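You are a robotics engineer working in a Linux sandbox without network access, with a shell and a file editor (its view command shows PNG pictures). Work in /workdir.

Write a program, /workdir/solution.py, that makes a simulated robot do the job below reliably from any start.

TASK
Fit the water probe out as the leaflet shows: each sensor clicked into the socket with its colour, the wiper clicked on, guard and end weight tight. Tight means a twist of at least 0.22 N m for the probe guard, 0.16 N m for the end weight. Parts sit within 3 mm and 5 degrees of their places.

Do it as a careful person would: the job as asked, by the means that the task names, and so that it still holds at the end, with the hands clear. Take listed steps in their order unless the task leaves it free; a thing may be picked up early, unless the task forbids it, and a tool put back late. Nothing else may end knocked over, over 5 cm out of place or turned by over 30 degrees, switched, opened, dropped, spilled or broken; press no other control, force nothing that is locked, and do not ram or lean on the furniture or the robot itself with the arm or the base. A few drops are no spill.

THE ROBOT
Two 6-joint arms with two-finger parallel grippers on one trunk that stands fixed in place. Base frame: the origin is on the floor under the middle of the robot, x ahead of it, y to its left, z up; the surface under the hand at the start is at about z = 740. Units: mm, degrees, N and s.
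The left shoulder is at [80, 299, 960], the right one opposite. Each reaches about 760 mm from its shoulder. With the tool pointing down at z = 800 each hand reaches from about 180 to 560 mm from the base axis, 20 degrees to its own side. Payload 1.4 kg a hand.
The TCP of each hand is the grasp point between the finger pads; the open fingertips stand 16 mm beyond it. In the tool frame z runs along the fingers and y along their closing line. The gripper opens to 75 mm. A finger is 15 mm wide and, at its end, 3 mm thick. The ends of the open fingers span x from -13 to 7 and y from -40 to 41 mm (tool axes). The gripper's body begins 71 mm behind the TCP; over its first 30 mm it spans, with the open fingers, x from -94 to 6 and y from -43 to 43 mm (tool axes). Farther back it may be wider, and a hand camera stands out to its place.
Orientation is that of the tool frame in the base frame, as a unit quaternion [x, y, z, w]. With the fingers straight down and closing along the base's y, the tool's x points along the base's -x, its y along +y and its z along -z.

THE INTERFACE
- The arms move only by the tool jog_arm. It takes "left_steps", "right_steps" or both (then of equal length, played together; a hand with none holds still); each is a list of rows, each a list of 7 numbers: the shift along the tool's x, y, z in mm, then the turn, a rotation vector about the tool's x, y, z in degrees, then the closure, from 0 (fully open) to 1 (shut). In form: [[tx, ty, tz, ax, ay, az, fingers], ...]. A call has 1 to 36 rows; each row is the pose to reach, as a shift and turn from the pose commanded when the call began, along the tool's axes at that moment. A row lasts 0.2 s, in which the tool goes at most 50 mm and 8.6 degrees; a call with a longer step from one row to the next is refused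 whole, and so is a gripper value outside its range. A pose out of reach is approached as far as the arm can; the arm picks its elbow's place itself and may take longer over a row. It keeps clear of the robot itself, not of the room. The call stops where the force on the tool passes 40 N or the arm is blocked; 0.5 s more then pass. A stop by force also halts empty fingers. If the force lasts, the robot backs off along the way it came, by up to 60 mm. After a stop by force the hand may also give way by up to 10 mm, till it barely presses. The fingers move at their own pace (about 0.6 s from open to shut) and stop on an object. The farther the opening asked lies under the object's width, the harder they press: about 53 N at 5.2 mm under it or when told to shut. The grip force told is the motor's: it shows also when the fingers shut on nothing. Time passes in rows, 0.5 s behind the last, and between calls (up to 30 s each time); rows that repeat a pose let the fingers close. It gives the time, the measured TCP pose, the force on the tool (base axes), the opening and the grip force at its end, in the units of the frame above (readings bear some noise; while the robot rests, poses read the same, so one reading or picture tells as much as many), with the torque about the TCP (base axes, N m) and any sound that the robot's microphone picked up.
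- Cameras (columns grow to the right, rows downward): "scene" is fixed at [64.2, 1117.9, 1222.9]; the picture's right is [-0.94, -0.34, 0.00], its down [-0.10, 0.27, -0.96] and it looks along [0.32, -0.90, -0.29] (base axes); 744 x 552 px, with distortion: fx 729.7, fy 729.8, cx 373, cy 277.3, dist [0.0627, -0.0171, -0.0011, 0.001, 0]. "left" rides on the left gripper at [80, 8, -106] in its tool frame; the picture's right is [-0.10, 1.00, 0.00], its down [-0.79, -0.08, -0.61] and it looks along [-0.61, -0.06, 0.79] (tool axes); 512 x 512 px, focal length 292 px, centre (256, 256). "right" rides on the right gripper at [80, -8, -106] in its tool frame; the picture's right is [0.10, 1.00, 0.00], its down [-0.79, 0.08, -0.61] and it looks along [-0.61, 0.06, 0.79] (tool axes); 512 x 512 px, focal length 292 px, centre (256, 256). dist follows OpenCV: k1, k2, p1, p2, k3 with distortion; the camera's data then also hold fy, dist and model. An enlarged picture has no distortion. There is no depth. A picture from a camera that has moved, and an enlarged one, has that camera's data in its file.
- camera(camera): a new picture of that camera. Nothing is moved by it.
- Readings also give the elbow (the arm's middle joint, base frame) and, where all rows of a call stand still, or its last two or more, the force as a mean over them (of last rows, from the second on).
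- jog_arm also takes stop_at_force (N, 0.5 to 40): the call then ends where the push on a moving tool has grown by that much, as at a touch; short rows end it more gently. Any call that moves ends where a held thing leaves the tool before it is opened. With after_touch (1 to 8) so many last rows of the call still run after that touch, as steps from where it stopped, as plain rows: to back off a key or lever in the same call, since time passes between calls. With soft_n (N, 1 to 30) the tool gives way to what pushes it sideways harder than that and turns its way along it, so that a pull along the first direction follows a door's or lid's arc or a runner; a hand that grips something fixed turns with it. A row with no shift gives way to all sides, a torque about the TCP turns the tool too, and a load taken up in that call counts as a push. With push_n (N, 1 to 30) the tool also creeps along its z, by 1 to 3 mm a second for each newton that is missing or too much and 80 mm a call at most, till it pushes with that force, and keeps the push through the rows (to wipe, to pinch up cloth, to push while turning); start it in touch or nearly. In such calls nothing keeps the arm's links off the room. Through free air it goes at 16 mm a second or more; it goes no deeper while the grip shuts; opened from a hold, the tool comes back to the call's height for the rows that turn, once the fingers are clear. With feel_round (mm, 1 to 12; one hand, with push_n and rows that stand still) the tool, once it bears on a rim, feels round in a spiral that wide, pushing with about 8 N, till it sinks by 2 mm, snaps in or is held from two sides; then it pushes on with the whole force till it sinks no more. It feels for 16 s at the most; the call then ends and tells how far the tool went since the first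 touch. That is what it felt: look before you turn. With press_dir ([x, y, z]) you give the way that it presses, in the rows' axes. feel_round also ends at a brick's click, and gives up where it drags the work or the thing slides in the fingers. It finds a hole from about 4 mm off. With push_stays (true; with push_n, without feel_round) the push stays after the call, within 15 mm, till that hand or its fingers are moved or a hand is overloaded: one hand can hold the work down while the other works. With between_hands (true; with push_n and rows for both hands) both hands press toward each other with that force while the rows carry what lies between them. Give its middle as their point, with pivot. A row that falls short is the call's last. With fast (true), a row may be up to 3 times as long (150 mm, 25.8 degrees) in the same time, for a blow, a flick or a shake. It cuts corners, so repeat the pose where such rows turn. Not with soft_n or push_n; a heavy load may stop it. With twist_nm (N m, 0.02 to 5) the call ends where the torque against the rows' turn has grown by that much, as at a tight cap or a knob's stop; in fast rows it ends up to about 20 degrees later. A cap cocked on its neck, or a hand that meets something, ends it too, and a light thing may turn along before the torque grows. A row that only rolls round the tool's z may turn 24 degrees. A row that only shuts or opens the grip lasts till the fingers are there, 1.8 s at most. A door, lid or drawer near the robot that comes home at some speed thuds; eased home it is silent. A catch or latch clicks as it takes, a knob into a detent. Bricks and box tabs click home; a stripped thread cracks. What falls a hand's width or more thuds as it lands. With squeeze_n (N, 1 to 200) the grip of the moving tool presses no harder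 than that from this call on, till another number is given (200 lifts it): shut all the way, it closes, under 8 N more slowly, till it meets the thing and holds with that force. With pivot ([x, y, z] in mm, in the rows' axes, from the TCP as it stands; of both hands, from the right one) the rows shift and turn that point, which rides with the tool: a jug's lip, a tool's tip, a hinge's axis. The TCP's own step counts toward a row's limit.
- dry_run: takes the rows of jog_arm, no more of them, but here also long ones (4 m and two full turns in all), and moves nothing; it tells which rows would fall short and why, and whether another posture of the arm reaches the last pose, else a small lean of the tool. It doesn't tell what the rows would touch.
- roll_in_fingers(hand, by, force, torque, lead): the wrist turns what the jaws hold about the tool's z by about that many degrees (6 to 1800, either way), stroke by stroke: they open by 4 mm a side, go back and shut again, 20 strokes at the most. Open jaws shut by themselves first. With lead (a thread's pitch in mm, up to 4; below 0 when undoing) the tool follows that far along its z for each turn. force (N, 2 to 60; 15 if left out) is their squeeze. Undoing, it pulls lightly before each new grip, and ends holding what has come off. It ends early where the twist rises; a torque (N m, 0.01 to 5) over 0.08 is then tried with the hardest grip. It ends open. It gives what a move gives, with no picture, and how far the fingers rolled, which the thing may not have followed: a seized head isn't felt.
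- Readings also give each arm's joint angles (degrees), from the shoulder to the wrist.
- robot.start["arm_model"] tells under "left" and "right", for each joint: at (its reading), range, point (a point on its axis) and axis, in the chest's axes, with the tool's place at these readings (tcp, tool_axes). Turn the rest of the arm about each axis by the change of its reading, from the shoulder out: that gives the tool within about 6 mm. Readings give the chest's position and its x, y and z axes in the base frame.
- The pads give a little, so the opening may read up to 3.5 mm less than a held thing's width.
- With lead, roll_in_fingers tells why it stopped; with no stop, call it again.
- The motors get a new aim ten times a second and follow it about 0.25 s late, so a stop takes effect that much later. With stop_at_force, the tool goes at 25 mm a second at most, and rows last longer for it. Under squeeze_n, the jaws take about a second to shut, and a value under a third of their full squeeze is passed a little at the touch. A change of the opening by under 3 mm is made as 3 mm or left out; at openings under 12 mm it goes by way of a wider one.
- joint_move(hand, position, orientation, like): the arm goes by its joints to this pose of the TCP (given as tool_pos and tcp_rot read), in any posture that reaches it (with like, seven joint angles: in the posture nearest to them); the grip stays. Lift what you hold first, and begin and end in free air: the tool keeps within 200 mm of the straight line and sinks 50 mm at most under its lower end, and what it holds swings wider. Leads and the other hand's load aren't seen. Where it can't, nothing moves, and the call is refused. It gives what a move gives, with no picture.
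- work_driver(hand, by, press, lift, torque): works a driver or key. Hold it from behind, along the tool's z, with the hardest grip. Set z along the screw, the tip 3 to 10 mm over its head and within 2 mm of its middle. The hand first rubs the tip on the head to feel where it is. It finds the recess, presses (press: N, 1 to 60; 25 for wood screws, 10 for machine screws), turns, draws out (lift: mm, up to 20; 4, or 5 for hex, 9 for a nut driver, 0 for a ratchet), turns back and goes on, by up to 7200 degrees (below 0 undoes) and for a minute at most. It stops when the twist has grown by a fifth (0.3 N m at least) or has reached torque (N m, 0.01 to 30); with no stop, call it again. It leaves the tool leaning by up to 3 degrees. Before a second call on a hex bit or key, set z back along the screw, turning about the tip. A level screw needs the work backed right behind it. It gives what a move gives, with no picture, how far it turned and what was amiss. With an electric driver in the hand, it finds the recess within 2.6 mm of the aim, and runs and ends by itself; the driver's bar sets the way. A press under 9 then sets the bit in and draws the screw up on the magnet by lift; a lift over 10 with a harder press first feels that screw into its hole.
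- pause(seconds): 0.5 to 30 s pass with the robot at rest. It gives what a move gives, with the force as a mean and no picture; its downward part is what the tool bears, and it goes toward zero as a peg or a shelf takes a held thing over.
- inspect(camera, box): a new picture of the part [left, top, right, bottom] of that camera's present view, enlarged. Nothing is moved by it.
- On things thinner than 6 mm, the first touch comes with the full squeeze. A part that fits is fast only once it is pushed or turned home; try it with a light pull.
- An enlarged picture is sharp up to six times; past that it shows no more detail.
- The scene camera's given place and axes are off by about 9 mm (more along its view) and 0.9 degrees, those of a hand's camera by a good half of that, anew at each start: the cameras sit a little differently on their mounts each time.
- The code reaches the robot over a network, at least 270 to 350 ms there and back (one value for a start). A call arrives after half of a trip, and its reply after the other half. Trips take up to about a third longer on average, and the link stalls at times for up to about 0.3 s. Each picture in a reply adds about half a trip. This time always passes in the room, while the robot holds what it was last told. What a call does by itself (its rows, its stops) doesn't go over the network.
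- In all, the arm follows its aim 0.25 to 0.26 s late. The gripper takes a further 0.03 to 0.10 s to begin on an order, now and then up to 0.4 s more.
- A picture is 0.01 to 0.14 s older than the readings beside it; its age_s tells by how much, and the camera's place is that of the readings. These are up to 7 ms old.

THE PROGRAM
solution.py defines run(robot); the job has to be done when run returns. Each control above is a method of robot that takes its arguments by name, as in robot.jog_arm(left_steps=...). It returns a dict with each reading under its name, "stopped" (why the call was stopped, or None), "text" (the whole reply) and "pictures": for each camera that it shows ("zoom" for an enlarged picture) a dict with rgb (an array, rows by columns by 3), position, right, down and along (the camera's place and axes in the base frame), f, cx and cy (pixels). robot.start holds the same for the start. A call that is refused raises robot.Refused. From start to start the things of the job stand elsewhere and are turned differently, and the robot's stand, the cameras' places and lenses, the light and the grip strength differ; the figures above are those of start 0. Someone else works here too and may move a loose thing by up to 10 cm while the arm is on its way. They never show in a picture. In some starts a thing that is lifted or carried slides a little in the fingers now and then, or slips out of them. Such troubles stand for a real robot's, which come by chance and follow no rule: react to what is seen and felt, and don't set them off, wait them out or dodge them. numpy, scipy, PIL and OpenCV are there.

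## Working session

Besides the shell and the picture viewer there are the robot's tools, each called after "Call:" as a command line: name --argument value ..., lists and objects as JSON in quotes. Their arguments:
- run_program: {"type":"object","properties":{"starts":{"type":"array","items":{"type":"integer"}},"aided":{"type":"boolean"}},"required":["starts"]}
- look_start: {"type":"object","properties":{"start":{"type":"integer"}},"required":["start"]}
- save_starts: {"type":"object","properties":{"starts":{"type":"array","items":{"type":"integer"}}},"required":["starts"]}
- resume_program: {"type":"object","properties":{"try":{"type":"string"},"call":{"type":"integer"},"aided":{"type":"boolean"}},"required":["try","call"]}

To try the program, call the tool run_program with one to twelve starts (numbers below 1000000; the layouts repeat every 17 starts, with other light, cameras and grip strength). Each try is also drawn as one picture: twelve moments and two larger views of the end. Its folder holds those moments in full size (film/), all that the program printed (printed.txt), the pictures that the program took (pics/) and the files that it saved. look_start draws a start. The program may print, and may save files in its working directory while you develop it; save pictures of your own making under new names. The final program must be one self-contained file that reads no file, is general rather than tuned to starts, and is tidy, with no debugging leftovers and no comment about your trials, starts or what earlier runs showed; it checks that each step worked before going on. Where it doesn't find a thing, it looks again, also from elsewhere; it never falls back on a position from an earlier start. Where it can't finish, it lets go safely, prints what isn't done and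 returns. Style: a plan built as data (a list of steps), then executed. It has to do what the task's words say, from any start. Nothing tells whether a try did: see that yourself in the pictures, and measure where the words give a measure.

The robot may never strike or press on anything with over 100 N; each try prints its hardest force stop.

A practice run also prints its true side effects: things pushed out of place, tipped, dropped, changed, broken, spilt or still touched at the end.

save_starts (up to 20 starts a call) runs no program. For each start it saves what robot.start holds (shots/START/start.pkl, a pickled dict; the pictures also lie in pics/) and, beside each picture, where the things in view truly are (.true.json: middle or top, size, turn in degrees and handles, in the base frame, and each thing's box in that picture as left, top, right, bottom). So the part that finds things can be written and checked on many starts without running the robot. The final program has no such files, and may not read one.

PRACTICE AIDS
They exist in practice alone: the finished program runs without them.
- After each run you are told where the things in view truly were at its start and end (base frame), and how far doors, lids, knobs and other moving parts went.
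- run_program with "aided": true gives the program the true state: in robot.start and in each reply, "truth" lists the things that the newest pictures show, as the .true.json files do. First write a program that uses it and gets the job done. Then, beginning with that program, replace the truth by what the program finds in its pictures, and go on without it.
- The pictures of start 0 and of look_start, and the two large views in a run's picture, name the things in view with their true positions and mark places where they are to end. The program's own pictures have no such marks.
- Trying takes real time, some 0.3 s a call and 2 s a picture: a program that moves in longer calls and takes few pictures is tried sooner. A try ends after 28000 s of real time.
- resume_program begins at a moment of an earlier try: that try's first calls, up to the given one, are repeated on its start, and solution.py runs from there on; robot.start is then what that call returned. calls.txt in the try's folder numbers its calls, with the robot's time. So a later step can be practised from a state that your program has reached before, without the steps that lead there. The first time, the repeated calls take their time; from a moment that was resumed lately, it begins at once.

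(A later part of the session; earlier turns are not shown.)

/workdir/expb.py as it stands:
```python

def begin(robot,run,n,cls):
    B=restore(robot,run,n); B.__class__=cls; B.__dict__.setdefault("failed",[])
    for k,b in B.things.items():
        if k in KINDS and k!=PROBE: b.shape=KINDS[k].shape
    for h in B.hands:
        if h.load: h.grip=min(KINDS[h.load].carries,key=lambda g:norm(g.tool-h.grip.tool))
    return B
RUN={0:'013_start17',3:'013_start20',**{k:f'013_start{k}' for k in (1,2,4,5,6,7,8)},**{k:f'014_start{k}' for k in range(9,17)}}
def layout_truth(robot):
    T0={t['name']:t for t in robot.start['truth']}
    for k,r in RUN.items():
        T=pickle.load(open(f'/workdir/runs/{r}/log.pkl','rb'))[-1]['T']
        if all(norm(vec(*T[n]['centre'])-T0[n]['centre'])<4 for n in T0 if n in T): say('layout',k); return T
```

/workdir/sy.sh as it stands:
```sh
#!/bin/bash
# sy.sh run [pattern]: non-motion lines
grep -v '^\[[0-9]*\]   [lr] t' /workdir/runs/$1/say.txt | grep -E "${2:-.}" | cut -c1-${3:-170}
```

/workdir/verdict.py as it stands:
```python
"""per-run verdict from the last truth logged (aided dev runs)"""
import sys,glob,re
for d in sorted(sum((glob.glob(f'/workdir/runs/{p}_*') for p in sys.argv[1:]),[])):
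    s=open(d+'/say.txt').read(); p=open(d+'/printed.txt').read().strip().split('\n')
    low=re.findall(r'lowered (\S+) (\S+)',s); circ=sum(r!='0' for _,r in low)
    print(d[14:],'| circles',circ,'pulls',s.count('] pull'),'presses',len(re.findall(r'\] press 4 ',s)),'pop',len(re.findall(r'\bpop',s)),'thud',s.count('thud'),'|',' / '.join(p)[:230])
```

Call:
run_program --starts '[47,48,49,50,51,52,53,54,55,56]' --aided true

```text
start 47: the program ran to its end; ended at 954 s after 570 calls; force stops 0; side effects: none; picture: runs/062_start47/film.png
truly, at the start (base frame, mm): bumper ring middle [342.0, 104.0, 745.0], turned -58.0 degrees; green oxygen sensor middle [490.0, 345.0, 783.0], turned -86.0 degrees; blue acidity sensor middle [492.0, 309.0, 783.0], turned -86.0 degrees; yellow turbidity sensor middle [495.0, 273.0, 783.0], turned -86.0 degrees; red conductivity sensor middle [497.0, 237.0, 783.0], turned -86.0 degrees; wiper shaft middle [500.0, 201.0, 795.0], turned -86.0 degrees; wiper brush middle [503.0, 155.0, 780.0], turned -86.0 degrees; probe guard middle [601.0, -195.0, 769.0], turned 76.0 degrees; end weight middle [623.0, -9.0, 750.0], turned -38.0 degrees; silicone bung middle [470.0, 615.0, 753.0], turned -90.0 degrees; funnel lid middle [535.0, 555.0, 753.0], turned -90.0 degrees; filter funnel middle [540.0, 675.0, 779.0], turned -90.0 degrees
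truly, at the end (base frame, mm): bumper ring middle [510.0, 59.0, 830.0], turned -69.0 degrees; green oxygen sensor middle [522.0, 48.0, 877.0], turned -122.0 degrees; blue acidity sensor middle [498.0, 71.0, 877.0], turned -131.0 degrees; yellow turbidity sensor middle [522.0, 71.0, 877.0], turned -155.0 degrees; red conductivity sensor middle [498.0, 48.0, 877.0], turned -95.0 degrees; wiper shaft middle [510.0, 60.0, 889.0], turned -75.0 degrees; wiper brush middle [510.0, 53.0, 931.0], turned -90.0 degrees; probe guard middle [510.0, 60.0, 902.0], turned -174.0 degrees; end weight middle [510.0, 60.0, 971.0], turned -23.0 degrees
The probe is fitted out.

start 48: the program ran to its end; ended at 1016 s after 613 calls; force stops 0; side effects: none; picture: runs/062_start48/film.png
truly, at the start (base frame, mm): bumper ring middle [624.0, 99.0, 745.0], turned -109.0 degrees; green oxygen sensor middle [327.0, 582.0, 783.0], turned -45.0 degrees; blue acidity sensor middle [353.0, 556.0, 783.0], turned -45.0 degrees; yellow turbidity sensor middle [378.0, 531.0, 783.0], turned -45.0 degrees; red conductivity sensor middle [404.0, 505.0, 783.0], turned -45.0 degrees; wiper shaft middle [429.0, 480.0, 795.0], turned -45.0 degrees; wiper brush middle [462.0, 447.0, 780.0], turned -45.0 degrees; probe guard middle [568.0, 272.0, 769.0], turned 107.0 degrees; end weight middle [318.0, 211.0, 750.0], turned 52.0 degrees; funnel lid middle [92.0, 735.0, 753.0], turned -45.0 degrees; silicone bung middle [4.0, 732.0, 753.0], turned -45.0 degrees; sensor holder middle [394.0, 515.0, 765.0], turned -45.0 degrees; filter funnel middle [11.0, 824.0, 779.0], turned -45.0 degrees
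truly, at the end (base frame, mm): bumper ring middle [424.0, 367.0, 830.0], turned -74.0 degrees; green oxygen sensor middle [441.0, 368.0, 877.0], turned -79.0 degrees; blue acidity sensor middle [408.0, 368.0, 877.0], turned -84.0 degrees; yellow turbidity sensor middle [424.0, 384.0, 877.0], turned -104.0 degrees; red conductivity sensor middle [424.0, 351.0, 877.0], turned -50.0 degrees; wiper shaft middle [424.0, 368.0, 889.0], turned -29.0 degrees; wiper brush middle [429.0, 363.0, 931.0], turned -45.0 degrees; probe guard middle [424.0, 368.0, 902.0], turned 146.0 degrees; end weight middle [424.0, 368.0, 971.0], turned 141.0 degrees; sensor holder middle [394.0, 515.0, 765.0], turned -45.0 degrees; funnel lid middle [92.0, 735.0, 753.0], turned -45.0 degrees
The probe is fitted out.

start 49: the program ran to its end; ended at 1220 s after 719 calls; force stops 0; side effects: none; picture: runs/062_start49/film.png
truly, at the start (base frame, mm): bumper ring middle [580.0, -181.0, 745.0], turned -71.0 degrees; green oxygen sensor middle [436.0, 372.0, 783.0], turned -59.0 degrees; blue acidity sensor middle [455.0, 341.0, 783.0], turned -59.0 degrees; yellow turbidity sensor middle [474.0, 310.0, 783.0], turned -59.0 degrees; red conductivity sensor middle [493.0, 279.0, 783.0], turned -59.0 degrees; wiper shaft middle [511.0, 249.0, 795.0], turned -59.0 degrees; wiper brush middle [536.0, 209.0, 780.0], turned -59.0 degrees; probe guard middle [611.0, -53.0, 769.0], turned 21.0 degrees; end weight middle [371.0, -285.0, 750.0], turned -47.0 degrees; silicone bung middle [520.0, 615.0, 753.0], turned -90.0 degrees; sensor holder middle [485.0, 291.0, 765.0], turned -59.0 degrees; funnel lid middle [585.0, 555.0, 753.0], turned -90.0 degrees
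truly, at the end (base frame, mm): bumper ring middle [560.0, 60.0, 830.0], turned -46.0 degrees; green oxygen sensor middle [572.0, 48.0, 877.0], turned -94.0 degrees; blue acidity sensor middle [548.0, 71.0, 877.0], turned -111.0 degrees; yellow turbidity sensor middle [572.0, 71.0, 877.0], turned -133.0 degrees; red conductivity sensor middle [548.0, 48.0, 877.0], turned -73.0 degrees; wiper shaft middle [560.0, 60.0, 889.0], turned -45.0 degrees; wiper brush middle [560.0, 53.0, 931.0], turned -92.0 degrees; probe guard middle [560.0, 60.0, 902.0], turned -177.0 degrees; end weight middle [560.0, 60.0, 971.0], turned -7.0 degrees
Trying again: the probe guard is not where it was.
The probe is fitted out.

start 50: the program ran to its end; ended at 959 s after 548 calls; force stops 0; side effects: none; picture: runs/062_start50/film.png
truly, at the start (base frame, mm): bumper ring middle [603.0, -249.0, 745.0], turned 18.0 degrees; green oxygen sensor middle [437.0, 287.0, 783.0], turned -82.0 degrees; blue acidity sensor middle [442.0, 251.0, 783.0], turned -82.0 degrees; yellow turbidity sensor middle [447.0, 215.0, 783.0], turned -82.0 degrees; red conductivity sensor middle [451.0, 180.0, 783.0], turned -82.0 degrees; wiper shaft middle [456.0, 144.0, 795.0], turned -82.0 degrees; wiper brush middle [462.0, 98.0, 780.0], turned -82.0 degrees; probe guard middle [424.0, -241.0, 769.0], turned 57.0 degrees; end weight middle [527.0, -431.0, 750.0], turned -124.0 degrees; silicone bung middle [520.0, 515.0, 753.0], turned -90.0 degrees; sensor holder middle [450.0, 194.0, 765.0], turned -82.0 degrees; funnel lid middle [585.0, 455.0, 753.0], turned -90.0 degrees; filter funnel middle [590.0, 575.0, 779.0], turned -90.0 degrees; suction flask middle [555.0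, 697.0, 795.0], turned -90.0 degrees
truly, at the end (base frame, mm): bumper ring middle [559.0, -41.0, 830.0], turned 43.0 degrees; green oxygen sensor middle [572.0, -52.0, 877.0], turned -114.0 degrees; blue acidity sensor middle [548.0, -29.0, 877.0], turned -122.0 degrees; yellow turbidity sensor middle [572.0, -29.0, 877.0], turned -144.0 degrees; red conductivity sensor middle [548.0, -52.0, 877.0], turned -92.0 degrees; wiper shaft middle [560.0, -40.0, 889.0], turned -134.0 degrees; wiper brush middle [560.0, -47.0, 931.0], turned -89.0 degrees; probe guard middle [560.0, -40.0, 902.0], turned -164.0 degrees; end weight middle [560.0, -40.0, 971.0], turned -76.0 degrees
The probe is fitted out.

start 51: the program ran to its end; ended at 932 s after 540 calls; force stops 0; side effects: none; picture: runs/062_start51/film.png
truly, at the start (base frame, mm): bumper ring middle [564.0, 150.0, 745.0], turned 98.0 degrees; green oxygen sensor middle [425.0, 318.0, 783.0], turned -117.0 degrees; blue acidity sensor middle [409.0, 286.0, 783.0], turned -117.0 degrees; yellow turbidity sensor middle [392.0, 254.0, 783.0], turned -117.0 degrees; red conductivity sensor middle [376.0, 222.0, 783.0], turned -117.0 degrees; wiper shaft middle [360.0, 190.0, 795.0], turned -117.0 degrees; wiper brush middle [338.0, 148.0, 780.0], turned -117.0 degrees; probe guard middle [497.0, -343.0, 769.0], turned -101.0 degrees; end weight middle [432.0, -19.0, 750.0], turned 49.0 degrees; sensor holder middle [382.0, 234.0, 765.0], turned -117.0 degrees; funnel lid middle [535.0, 505.0, 753.0], turned -90.0 degrees; silicone bung middle [470.0, 565.0, 753.0], turned -90.0 degrees
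truly, at the end (base frame, mm): bumper ring middle [510.0, 10.0, 830.0], turned 75.0 degrees; green oxygen sensor middle [522.0, -2.0, 877.0], turned -150.0 degrees; blue acidity sensor middle [498.0, 21.0, 877.0], turned 170.0 degrees; yellow turbidity sensor middle [522.0, 21.0, 877.0], turned -150.0 degrees; red conductivity sensor middle [498.0, -2.0, 877.0], turned -116.0 degrees; wiper shaft middle [510.0, 10.0, 889.0], turned -169.0 degrees; wiper brush middle [510.0, 3.0, 931.0], turned -86.0 degrees; probe guard middle [510.0, 10.0, 902.0], turned -161.0 degrees; end weight middle [510.0, 10.0, 971.0], turned 52.0 degrees; sensor holder middle [382.0, 234.0, 765.0], turned -117.0 degrees; silicone bung middle [470.0, 565.0, 753.0], turned -90.0 degrees
The probe is fitted out.

start 52: the program ran to its end; ended at 1093 s after 634 calls; force stops 0; side effects: none; picture: runs/062_start52/film.png
truly, at the start (base frame, mm): bumper ring middle [406.0, -75.0, 745.0], turned -94.0 degrees; green oxygen sensor middle [581.0, 258.0, 783.0], turned -111.0 degrees; blue acidity sensor middle [568.0, 225.0, 783.0], turned -111.0 degrees; yellow turbidity sensor middle [555.0, 191.0, 783.0], turned -111.0 degrees; red conductivity sensor middle [542.0, 158.0, 783.0], turned -111.0 degrees; wiper shaft middle [529.0, 124.0, 795.0], turned -111.0 degrees; wiper brush middle [512.0, 81.0, 780.0], turned -111.0 degrees; probe guard middle [328.0, -255.0, 769.0], turned 126.0 degrees; end weight middle [666.0, -392.0, 750.0], turned -179.0 degrees; silicone bung middle [470.0, 465.0, 753.0], turned -90.0 degrees; filter funnel middle [540.0, 525.0, 779.0], turned -90.0 degrees; funnel lid middle [535.0, 405.0, 753.0], turned -90.0 degrees; suction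 flask middle [505.0, 647.0, 795.0], turned -90.0 degrees
truly, at the end (base frame, mm): bumper ring middle [510.0, -91.0, 830.0], turned -108.0 degrees; green oxygen sensor middle [522.0, -102.0, 877.0], turned -145.0 degrees; blue acidity sensor middle [498.0, -79.0, 877.0], turned -148.0 degrees; yellow turbidity sensor middle [522.0, -79.0, 877.0], turned -173.0 degrees; red conductivity sensor middle [498.0, -102.0, 877.0], turned -121.0 degrees; wiper shaft middle [510.0, -90.0, 889.0], turned -153.0 degrees; wiper brush middle [510.0, -97.0, 931.0], turned -89.0 degrees; probe guard middle [510.0, -90.0, 902.0], turned 151.0 degrees; end weight middle [510.0, -90.0, 971.0], turned -159.0 degrees; silicone bung middle [470.0, 465.0, 753.0], turned -90.0 degrees
The probe is fitted out.

start 53: the program ran to its end; ended at 946 s after 554 calls; force stops 0; side effects: none; picture: runs/062_start53/film.png
truly, at the start (base frame, mm): bumper ring middle [405.0, -367.0, 745.0], turned 98.0 degrees; green oxygen sensor middle [593.0, 307.0, 783.0], turned -117.0 degrees; blue acidity sensor middle [577.0, 274.0, 783.0], turned -117.0 degrees; yellow turbidity sensor middle [561.0, 242.0, 783.0], turned -117.0 degrees; red conductivity sensor middle [545.0, 210.0, 783.0], turned -117.0 degrees; wiper shaft middle [529.0, 178.0, 795.0], turned -117.0 degrees; wiper brush middle [508.0, 136.0, 780.0], turned -117.0 degrees; probe guard middle [535.0, -234.0, 769.0], turned -64.0 degrees; end weight middle [439.0, -75.0, 750.0], turned -114.0 degrees; silicone bung middle [520.0, 565.0, 753.0], turned -90.0 degrees; funnel lid middle [585.0, 505.0, 753.0], turned -90.0 degrees; filter funnel middle [590.0, 625.0, 779.0], turned -90.0 degrees
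truly, at the end (base frame, mm): bumper ring middle [560.0, 10.0, 830.0], turned 134.0 degrees; green oxygen sensor middle [572.0, -2.0, 877.0], turned -147.0 degrees; blue acidity sensor middle [548.0, 21.0, 877.0], turned -156.0 degrees; yellow turbidity sensor middle [572.0, 21.0, 877.0], turned -179.0 degrees; red conductivity sensor middle [548.0, -2.0, 877.0], turned -119.0 degrees; wiper shaft middle [560.0, 10.0, 889.0], turned -134.0 degrees; wiper brush middle [560.0, 3.0, 931.0], turned -91.0 degrees; probe guard middle [560.0, 10.0, 902.0], turned -155.0 degrees; end weight middle [560.0, 10.0, 971.0], turned -100.0 degrees
The probe is fitted out.

start 54: the program ran to its end; ended at 1149 s after 683 calls; force stops 0; side effects: none; picture: runs/062_start54/film.png
truly, at the start (base frame, mm): bumper ring middle [357.0, -27.0, 745.0], turned -64.0 degrees; green oxygen sensor middle [531.0, 250.0, 783.0], turned -112.0 degrees; blue acidity sensor middle [517.0, 217.0, 783.0], turned -112.0 degrees; yellow turbidity sensor middle [504.0, 184.0, 783.0], turned -112.0 degrees; red conductivity sensor middle [490.0, 150.0, 783.0], turned -112.0 degrees; wiper shaft middle [477.0, 117.0, 795.0], turned -112.0 degrees; wiper brush middle [460.0, 74.0, 780.0], turned -112.0 degrees; probe guard middle [627.0, -101.0, 769.0], turned 145.0 degrees; end weight middle [450.0, -197.0, 750.0], turned -59.0 degrees; silicone bung middle [470.0, 515.0, 753.0], turned -90.0 degrees; filter funnel middle [540.0, 575.0, 779.0], turned -90.0 degrees; funnel lid middle [535.0, 455.0, 753.0], turned -90.0 degrees; suction flask middle [505.0, 697.0, 795.0], turned -90.0 degrees; sensor holder middle [496.0, 163.0, 765.0], turned -112.0 degrees
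truly, at the end (base frame, mm): bumper ring middle [510.0, -41.0, 830.0], turned -75.0 degrees; green oxygen sensor middle [522.0, -52.0, 877.0], turned -146.0 degrees; blue acidity sensor middle [498.0, -29.0, 877.0], turned -149.0 degrees; yellow turbidity sensor middle [522.0, -29.0, 877.0], turned -169.0 degrees; red conductivity sensor middle [498.0, -52.0, 877.0], turned -113.0 degrees; wiper shaft middle [510.0, -40.0, 889.0], turned -161.0 degrees; wiper brush middle [510.0, -47.0, 931.0], turned -89.0 degrees; probe guard middle [510.0, -40.0, 902.0], turned -173.0 degrees; end weight middle [510.0, -40.0, 971.0], turned -45.0 degrees; silicone bung middle [470.0, 515.0, 753.0], turned -90.0 degrees
Trying again: the probe guard is not where it was.
The probe is fitted out.

start 55: the program ran to its end; ended at 1022 s after 590 calls; force stops 0; side effects: none; picture: runs/062_start55/film.png
truly, at the start (base frame, mm): bumper ring middle [523.0, -282.0, 745.0], turned 63.0 degrees; green oxygen sensor middle [500.0, 262.0, 783.0], turned -103.0 degrees; blue acidity sensor middle [492.0, 227.0, 783.0], turned -103.0 degrees; yellow turbidity sensor middle [484.0, 192.0, 783.0], turned -103.0 degrees; red conductivity sensor middle [476.0, 157.0, 783.0], turned -103.0 degrees; wiper shaft middle [468.0, 122.0, 795.0], turned -103.0 degrees; wiper brush middle [457.0, 76.0, 780.0], turned -103.0 degrees; probe guard middle [540.0, -150.0, 769.0], turned 82.0 degrees; end weight middle [657.0, -3.0, 750.0], turned 26.0 degrees; silicone bung middle [520.0, 615.0, 753.0], turned -90.0 degrees; sensor holder middle [479.0, 171.0, 765.0], turned -103.0 degrees; funnel lid middle [585.0, 555.0, 753.0], turned -90.0 degrees
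truly, at the end (base frame, mm): bumper ring middle [560.0, 60.0, 830.0], turned 97.0 degrees; green oxygen sensor middle [572.0, 48.0, 877.0], turned -124.0 degrees; blue acidity sensor middle [548.0, 72.0, 877.0], turned -139.0 degrees; yellow turbidity sensor middle [572.0, 72.0, 877.0], turned -162.0 degrees; red conductivity sensor middle [548.0, 48.0, 877.0], turned -101.0 degrees; wiper shaft middle [560.0, 60.0, 889.0], turned -76.0 degrees; wiper brush middle [560.0, 53.0, 931.0], turned -90.0 degrees; probe guard middle [560.0, 60.0, 902.0], turned -153.0 degrees; end weight middle [560.0, 60.0, 971.0], turned 30.0 degrees
The probe is fitted out.

start 56: the program ran to its end; ended at 1178 s after 706 calls; force stops 0; side effects: none; picture: runs/062_start56/film.png
truly, at the start (base frame, mm): bumper ring middle [458.0, -236.0, 745.0], turned -123.0 degrees; green oxygen sensor middle [442.0, 296.0, 783.0], turned -103.0 degrees; blue acidity sensor middle [433.0, 261.0, 783.0], turned -103.0 degrees; yellow turbidity sensor middle [425.0, 226.0, 783.0], turned -103.0 degrees; red conductivity sensor middle [417.0, 191.0, 783.0], turned -103.0 degrees; wiper shaft middle [408.0, 156.0, 795.0], turned -103.0 degrees; wiper brush middle [398.0, 110.0, 780.0], turned -103.0 degrees; probe guard middle [618.0, 14.0, 769.0], turned 42.0 degrees; end weight middle [491.0, -87.0, 750.0], turned -93.0 degrees; sensor holder middle [420.0, 204.0, 765.0], turned -103.0 degrees; funnel lid middle [535.0, 605.0, 753.0], turned -90.0 degrees
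truly, at the end (base frame, mm): bumper ring middle [510.0, 110.0, 830.0], turned -95.0 degrees; green oxygen sensor middle [522.0, 98.0, 877.0], turned -129.0 degrees; blue acidity sensor middle [498.0, 121.0, 877.0], turned -147.0 degrees; yellow turbidity sensor middle [522.0, 121.0, 877.0], turned -169.0 degrees; red conductivity sensor middle [498.0, 98.0, 877.0], turned -107.0 degrees; wiper shaft middle [510.0, 110.0, 889.0], turned -76.0 degrees; wiper brush middle [510.0, 103.0, 931.0], turned -89.0 degrees; probe guard middle [510.0, 110.0, 902.0], turned -151.0 degrees; end weight middle [510.0, 110.0, 971.0], turned -74.0 degrees
Trying again: the probe guard is not where it was.
The probe is fitted out.
```

```bash
cd /workdir && python3 verdict.py 062 | cut -c1-90; for r in 062_start49 062_start54 062_start56 058_start44; do echo == $r; awk '/STEP probe guard/{on=1} /lowered 110/{on=0} on' runs/$r/say.txt | grep -E 'choice|look|gripped|TROUBLE|confirm probe' | sed -E 's/ +/ /g' | cut -c1-150; done; ./sy.sh 062_start51 'choice wiper b|gauge wiper b'
```

```text
062_start47 | circles 2 pulls 1 presses 7 pop 0 thud 0 | The probe is fitted out.
062_start48 | circles 1 pulls 1 presses 9 pop 0 thud 0 | The probe is fitted out.
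062_start49 | circles 2 pulls 0 presses 6 pop 0 thud 0 | Trying again: the probe guard is 
062_start50 | circles 4 pulls 0 presses 6 pop 0 thud 0 | The probe is fitted out.
062_start51 | circles 3 pulls 0 presses 6 pop 0 thud 0 | The probe is fitted out.
062_start52 | circles 4 pulls 1 presses 7 pop 0 thud 0 | The probe is fitted out.
062_start53 | circles 2 pulls 0 presses 6 pop 0 thud 0 | The probe is fitted out.
062_start54 | circles 3 pulls 1 presses 6 pop 0 thud 0 | Trying again: the probe guard is 
062_start55 | circles 4 pulls 0 presses 6 pop 0 thud 0 | The probe is fitted out.
062_start56 | circles 2 pulls 0 presses 6 pop 0 thud 0 | Trying again: the probe guard is 
== 062_start49
[370] choice probe guard right 21 26 True
[372] look probe guard 0.28 [ 560.34 -104.12 783.88] [ 12.53 -25.73 14.88] [ 0.95 -2.1 8.93] ('T', 565, -101, 730, 105, 90)
[372] TROUBLE the probe guard is not where it was ('T', 565, -101, 730, 105, 90)
[380] confirm probe guard 0.72 [ 563. -103. 770.] 1 ('T', 565, -101, 730, 105, 90)
[381] confirm probe guard 0.22 [546. -89. 773.] 4 ('T', 565, -101, 730, 105, 90)
[382] confirm probe guard 0.38 [467. 100. 796.] -10 ('T', 565, -101, 730, 105, 90)
[383] confirm probe guard 0.14 [487. -9. 800.] -6 ('T', 565, -101, 730, 105, 90)
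[391] confirm probe guard 0.72 [ 561. -100. 764.] -5 ('T', 565, -101, 730, 105, 90)
[392] confirm probe guard 0.18 [546. -43. 775.] 6 ('T', 565, -101, 730, 105, 90)
[393] confirm probe guard 0.34 [470. 114. 792.] -14 ('T', 565, -101, 730, 105, 90)
[394] confirm probe guard 0.36 [524. 84. 797.] -9 ('T', 565, -101, 730, 105, 90)
[403] confirm probe guard 0.77 [ 566. -107. 767.] -2 ('T', 565, -101, 730, 105, 90)
[404] confirm probe guard 0.45 [530. -77. 778.] 9 ('T', 565, -101, 730, 105, 90)
[405] confirm probe guard 0.32 [ 518. -121. 819.] 13 ('T', 565, -101, 730, 105, 90)
[406] confirm probe guard 0.37 [467. -16. 796.] -10 ('T', 565, -101, 730, 105, 90)
[414] confirm probe guard 0.76 [ 565. -110. 763.] -6 ('T', 565, -101, 730, 105, 90)
[415] confirm probe guard 0.33 [515. -86. 787.] 18 ('T', 565, -101, 730, 105, 90)
[416] confirm probe guard 0.35 [507. -2. 807.] 1 ('T', 565, -101, 730, 105, 90)
[417] confirm probe guard 0.13 [ 504. -139. 797.] -9 ('T', 565, -101, 730, 105, 90)
[421] confirm probe guard 0.76 [ 567. -107. 766.] -3 ('T', 565, -101, 730, 105, 90)
[422] confirm probe guard 0.56 [556. -69. 770.] 1 ('T', 565, -101, 730, 105, 90)
[423] confirm probe guard 0.26 [ 532. -116. 797.] -9 ('T', 565, -101, 730, 105, 90)
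[424] confirm probe guard 0.32 [488. -17. 814.] 8 ('T', 565, -101, 730, 105, 90)
[429] confirm probe guard 0.74 [ 566. -102. 769.] 0 ('T', 565, -101, 730, 105, 90)
[430] confirm probe guard 0.17 [568. -60. 769.] 0 ('T', 565, -101, 730, 105, 90)
[431] confirm probe guard 0.4 [502. 90. 793.] -13 ('T', 565, -101, 730, 105, 90)
[432] confirm probe guard 0.16 [523. -16. 791.] -15 ('T', 565, -101, 730, 105, 90)
[436] confirm probe guard 0.25 [547. 580. 769.] 0 ('T', 565, -101, 730, 105, 90)
[444] confirm probe guard 0.86 [ 564. -109. 763.] -6 ('T', 565, -101, 730, 105, 90)
[445] confirm probe guard 0.34 [564. -65. 767.] -2 ('T', 565, -101, 730, 105, 90)
[446] confirm probe guard 0.17 [ 510. -168. 814.] 8 ('T', 565, -101, 730, 105, 90)
[480] choice probe guard right 20 26 True
[482] look probe guard 0.76 [ 502.32 -120.42 766.78] [ 7.04 9.86 -2.22] [-0.05 0.4 0.19] ('T', 565, -101, 730, 105, 90)
[484] look probe guard 0.78 [ 502.49 -120.06 767.31] [0.17 0.36 0.53] [ 0.03 -0.12 -0.02] ('T', 565, -101, 730, 105, 90)
[488] gripped 57.3 [-0.07 -0.43 -0.17]
[507] choice probe guard right 6 23 False
[509] look probe guard 0.74 [ 445.8 -128.04 767.75] [ 0.58 2.01 -1.25] [-0.14 0.39 0.15] ('T', 509, -107, 731, 105, 90)
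[511] look probe guard 0.7 [ 445.73 -126.04 768.81] [-0.07 2.01 1.06] [-0.19 0.72 0.23] ('T', 509, -107, 731, 105, 90)
[515] gripped 56.1 [-1.14 0.83 0.68]
== 062_start54
[377] choice probe guard right 26 8 True
[379] look probe guard 0.52 [ 675.9 -159.63 765.01] [ 0.56 -13.74 -3.99] [0.13 0.21 0.38] ('T', 664, -143, 731, 55, 90)
[379] TROUBLE the probe guard is not where it was ('T', 664, -143, 731, 55, 90)
[387] confirm probe guard 0.34 [426. 23. 794.] -12 ('T', 664, -143, 731, 55, 90)
[395] confirm probe guard 0.36 [708. -87. 790.] 21 ('T', 664, -143, 731, 55, 90)
[396] confirm probe guard 0.38 [428. 33. 792.] -14 ('T', 664, -143, 731, 55, 90)
[405] confirm probe guard 0.81 [ 662. -150. 768.] -1 ('T', 664, -143, 731, 55, 90)
[406] confirm probe guard 0.26 [ 758. -178. 763.] -6 ('T', 664, -143, 731, 55, 90)
[407] confirm probe guard 0.25 [ 725. -180. 801.] -5 ('T', 664, -143, 731, 55, 90)
[414] confirm probe guard 0.83 [ 659. -151. 765.] -4 ('T', 664, -143, 731, 55, 90)
[415] confirm probe guard 0.19 [675. 34. 773.] 4 ('T', 664, -143, 731, 55, 90)
[449] choice probe guard right 28 12 True
[451] look probe guard 0.88 [ 714.69 -191.52 767.87] [ 7.28 -1.14 -1.13] [-0.07 -0.07 -0.56] ('T', 664, -143, 731, 55, 90)
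[453] look probe guard 0.93 [ 714.62 -190.13 767.92] [-0.07 1.39 0.05] [-0.06 -0.08 0.28] ('T', 664, -143, 731, 55, 90)
[455] gripped 56.0 [0.3 1.63 0.49]
[472] choice probe guard right 4 14 False
[474] look probe guard 0.79 [ 593.55 -369.71 768.67] [-4.39 -1.38 -0.33] [-0.94 0.07 -0.24] ('T', 604, -293, 737, -5, 90)
[476] look probe guard 0.73 [ 593.81 -368.44 768.97] [0.27 1.28 0.3 ] [-0.06 0. 0.23] ('T', 604, -293, 737, -5, 90)
[479] gripped 56.0 [-0.56 -0.16 0.18]
== 062_start56
[344] choice probe guard right 21 23 True
[346] look probe guard 0.32 [585.93 -50.91 780.97] [ 22.11 -14.96 11.97] [ 0.28 -0.26 10.29] ('T', 596, -40, 729, 117, 90)
[346] TROUBLE the probe guard is not where it was ('T', 596, -40, 729, 117, 90)
[354] confirm probe guard 0.68 [594. -49. 767.] -2 ('T', 596, -40, 729, 117, 90)
[355] confirm probe guard 0.64 [845. 74. 773.] 4 ('T', 596, -40, 729, 117, 90)
[362] confirm probe guard 0.69 [594. -45. 766.] -3 ('T', 596, -40, 729, 117, 90)
[363] confirm probe guard 0.22 [514. -56. 778.] 9 ('T', 596, -40, 729, 117, 90)
[364] confirm probe guard 0.08 [352. 290. 810.] 4 ('T', 596, -40, 729, 117, 90)
[371] confirm probe guard 0.3 [522. -78. 789.] 20 ('T', 596, -40, 729, 117, 90)
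[372] confirm probe guard 0.78 [593. -48. 765.] -4 ('T', 596, -40, 729, 117, 90)
[373] confirm probe guard 0.17 [472. -99. 799.] -7 ('T', 596, -40, 729, 117, 90)
[374] confirm probe guard 0.32 [468. 57. 802.] -4 ('T', 596, -40, 729, 117, 90)
[378] confirm probe guard 0.81 [592. -49. 764.] -5 ('T', 596, -40, 729, 117, 90)
[379] confirm probe guard 0.32 [498. -96. 764.] -5 ('T', 596, -40, 729, 117, 90)
[380] confirm probe guard 0.37 [469. 63. 795.] -11 ('T', 596, -40, 729, 117, 90)
[381] confirm probe guard 0.25 [542. -75. 794.] -12 ('T', 596, -40, 729, 117, 90)
[385] confirm probe guard 0.76 [595. -47. 766.] -3 ('T', 596, -40, 729, 117, 90)
[386] confirm probe guard 0.29 [534. -31. 791.] 22 ('T', 596, -40, 729, 117, 90)
[387] confirm probe guard 0.25 [538. -76. 814.] 8 ('T', 596, -40, 729, 117, 90)
[388] confirm probe guard 0.27 [689. -4. 792.] -14 ('T', 596, -40, 729, 117, 90)
[393] confirm probe guard 0.72 [595. -46. 768.] -1 ('T', 596, -40, 729, 117, 90)
[394] confirm probe guard 0.28 [537. -86. 758.] -11 ('T', 596, -40, 729, 117, 90)
[398] confirm probe guard 0.24 [489. 619. 791.] 22 ('T', 596, -40, 729, 117, 90)
[399] confirm probe guard 0.12 [337. 305. 814.] 8 ('T', 596, -40, 729, 117, 90)
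[407] confirm probe guard 0.2 [596. -16. 761.] -8 ('T', 596, -40, 729, 117, 90)
[414] confirm probe guard 0.78 [595. -46. 767.] -2 ('T', 596, -40, 729, 117, 90)
[415] confirm probe guard 0.35 [646. -65. 785.] 16 ('T', 596, -40, 729, 117, 90)
[416] confirm probe guard 0.36 [439. 50. 792.] -14 ('T', 596, -40, 729, 117, 90)
[417] confirm probe guard 0.16 [544. -56. 800.] -6 ('T', 596, -40, 729, 117, 90)
[422] confirm probe guard 0.67 [596. -49. 769.] 0 ('T', 596, -40, 729, 117, 90)
[423] confirm probe guard 0.24 [560. -31. 769.] 0 ('T', 596, -40, 729, 117, 90)
[424] confirm probe guard 0.19 [494. 6. 797.] -9 ('T', 596, -40, 729, 117, 90)
[425] confirm probe guard 0.16 [453. -8. 809.] 3 ('T', 596, -40, 729, 117, 90)
[458] choice probe guard right 20 25 True
[460] look probe guard 0.78 [535.1 -75.24 766.82] [ 8.19 7.22 -2.18] [-0.18 0.36 0.12] ('T', 596, -40, 729, 117, 90)
[462] look probe guard 0.8 [535.71 -74.68 767.48] [0.61 0.56 0.66] [ 0.08 -0.16 -0.03] ('T', 596, -40, 729, 117, 90)
[465] gripped 57.2 [ 0.77 -0.5 0.13]
[483] choice probe guard right 6 22 False
[485] look probe guard 0.72 [ 475.76 -233.64 767.98] [-1.03 -1.41 -1.02] [-0.31 0.61 0.1 ] ('T', 539, -198, 728, 117, 90)
[487] look probe guard 0.68 [ 476.05 -233. 767.59] [ 0.3 0.64 -0.39] [ 0.03 -0.07 -0.07] ('T', 539, -198, 728, 117, 90)
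[491] gripped 56.8 [-0.28 -0.11 1.38]
== 058_start44
[355] choice probe guard left 14 22 True
[358] look probe guard 0.58 [598.68 253.78 768.66] [ -5.4 -10.51 -0.34] [ 0.09 -0.22 -0.94] ('T', 608, 247, 738, 113, 90)
[360] look probe guard 0.44 [597.06 251.82 770.98] [-1.61 -1.96 2.33] [ 0.04 -0.09 0.02] ('T', 608, 247, 738, 113, 90)
[360] TROUBLE the probe guard is not where it was ('T', 608, 247, 738, 113, 90)
[370] confirm probe guard 0.93 [601. 256. 766.] -3 ('T', 608, 247, 738, 113, 90)
[371] confirm probe guard 0.25 [521. 271. 765.] -4 ('T', 608, 247, 738, 113, 90)
[414] choice probe guard left 16 18 True
[417] look probe guard 0.92 [664.15 280.92 770.78] [ 5.95 -1.67 1.78] [ 0.09 -0.21 -0.16] ('T', 608, 247, 738, 113, 90)
[419] look probe guard 0.93 [664.17 283.69 770.87] [0.02 2.78 0.1 ] [ 0.01 -0.02 0.29] ('T', 608, 247, 738, 113, 90)
[422] gripped 57.3 [ 0.07 -0.06 0.77]
[439] choice probe guard left 4 15 False
[441] look probe guard 0.83 [543.75 90.19 770.75] [ 3.08 -0.28 1.75] [-0.17 0.02 0.66] ('T', 555, 147, 736, -6, 90)
[443] look probe guard 0.69 [543.37 89.12 771.09] [-0.38 -1.08 0.34] [ 0.04 -0. -0.22] ('T', 555, 147, 736, -6, 90)
[447] gripped 56.7 [ 0.6 -0.85 -0.31]
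[289] choice wiper brush right 7 24 False
[324] gauge wiper brush 0.81 [0.06 0.02 0.48] [0.07 0.14 2.41] ('T', 510, 3, 917, -86, 0)
```

```bash
cd /workdir && ls && wc -l src/* && cat final.py && cat mk.sh
```

```text
__pycache__
cal_brush.py
cal_fing.py
cal_guard.py
cal_holder.py
cal_plug.py
cal_probe.py
cal_w.py
calib.py
dev.py
devhooks.py
exp0.py
exp1.py
exp10.py
exp11.py
exp12.py
exp13.py
exp14.py
exp15.py
exp16.py
exp17.py
exp18.py
exp19.py
exp2.py
exp20.py
exp21.py
exp22.py
exp23.py
exp24.py
exp25.py
exp26.py
exp27.py
exp3.py
exp30.py
exp31.py
exp4.py
exp5.py
exp6.py
exp7.py
exp8.py
exp9.py
exp_base.py
expb.py
expc.py
final.py
lib0.py
mk.sh
mont.py
pics
runs
sh.sh
shots
solution.py
src
src_bak3
src_bak6
src_bak7
src_bak8
st_lag.py
st_ring.py
start0
sub.py
sy.sh
t_ck.py
t_det.py
t_det2.py
t_g.py
t_gauge.py
t_kin.py
t_kin2.py
t_plan.py
t_ring.py
t_rod.py
t_search.py
t_stiff.py
t_sweep.py
t_tamp.py
t_w.py
tmp
verdict.py
  113 src/a_geom.py
  187 src/b_shapes.py
  111 src/c_parts.py
  278 src/d_vision.py
  250 src/e_arm.py
  102 src/f_room.py
   96 src/g_kit.py
  197 src/h_look.py
  114 src/i_plan.py
  154 src/j_handle.py
  325 src/k_fit.py
   52 src/l_main.py
 1979 total
import glob,re
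s=''.join(open(f).read() for f in sorted(glob.glob('/workdir/src/[a-l]_*.py')))
s=s.replace('    bench = begin(robot, *RESUME, Fitter) if RESUME else Fitter(robot)  # DEV\n','    bench = Fitter(robot)\n')
s=s.replace('''        if not RESUME:  # DEV
            bench.get_bearings()
            bench.search(LOOSE)
''','''        bench.get_bearings()
        bench.search(LOOSE)
''')
s=''.join(l for l in s.splitlines(True) if '# DEV' not in l)
s=re.sub(r'\n{4,}','\n\n\n',s).rstrip()+'\n'
open('/workdir/solution.py','w').write(s)
compile(s,'solution.py','exec'); print(len(s.splitlines()),'lines; longest',max(map(len,s.splitlines())))
#!/bin/bash
# mk.sh upto exp.py [run call]
cd /workdir; cat src/[a-$1]_*.py devhooks.py expb.py $2 > solution.py
if [ -n "$3" ]; then echo "RESUME=('$3',$4)" >> solution.py; else echo "RESUME=None" >> solution.py; fi
python3 -m py_compile solution.py
```

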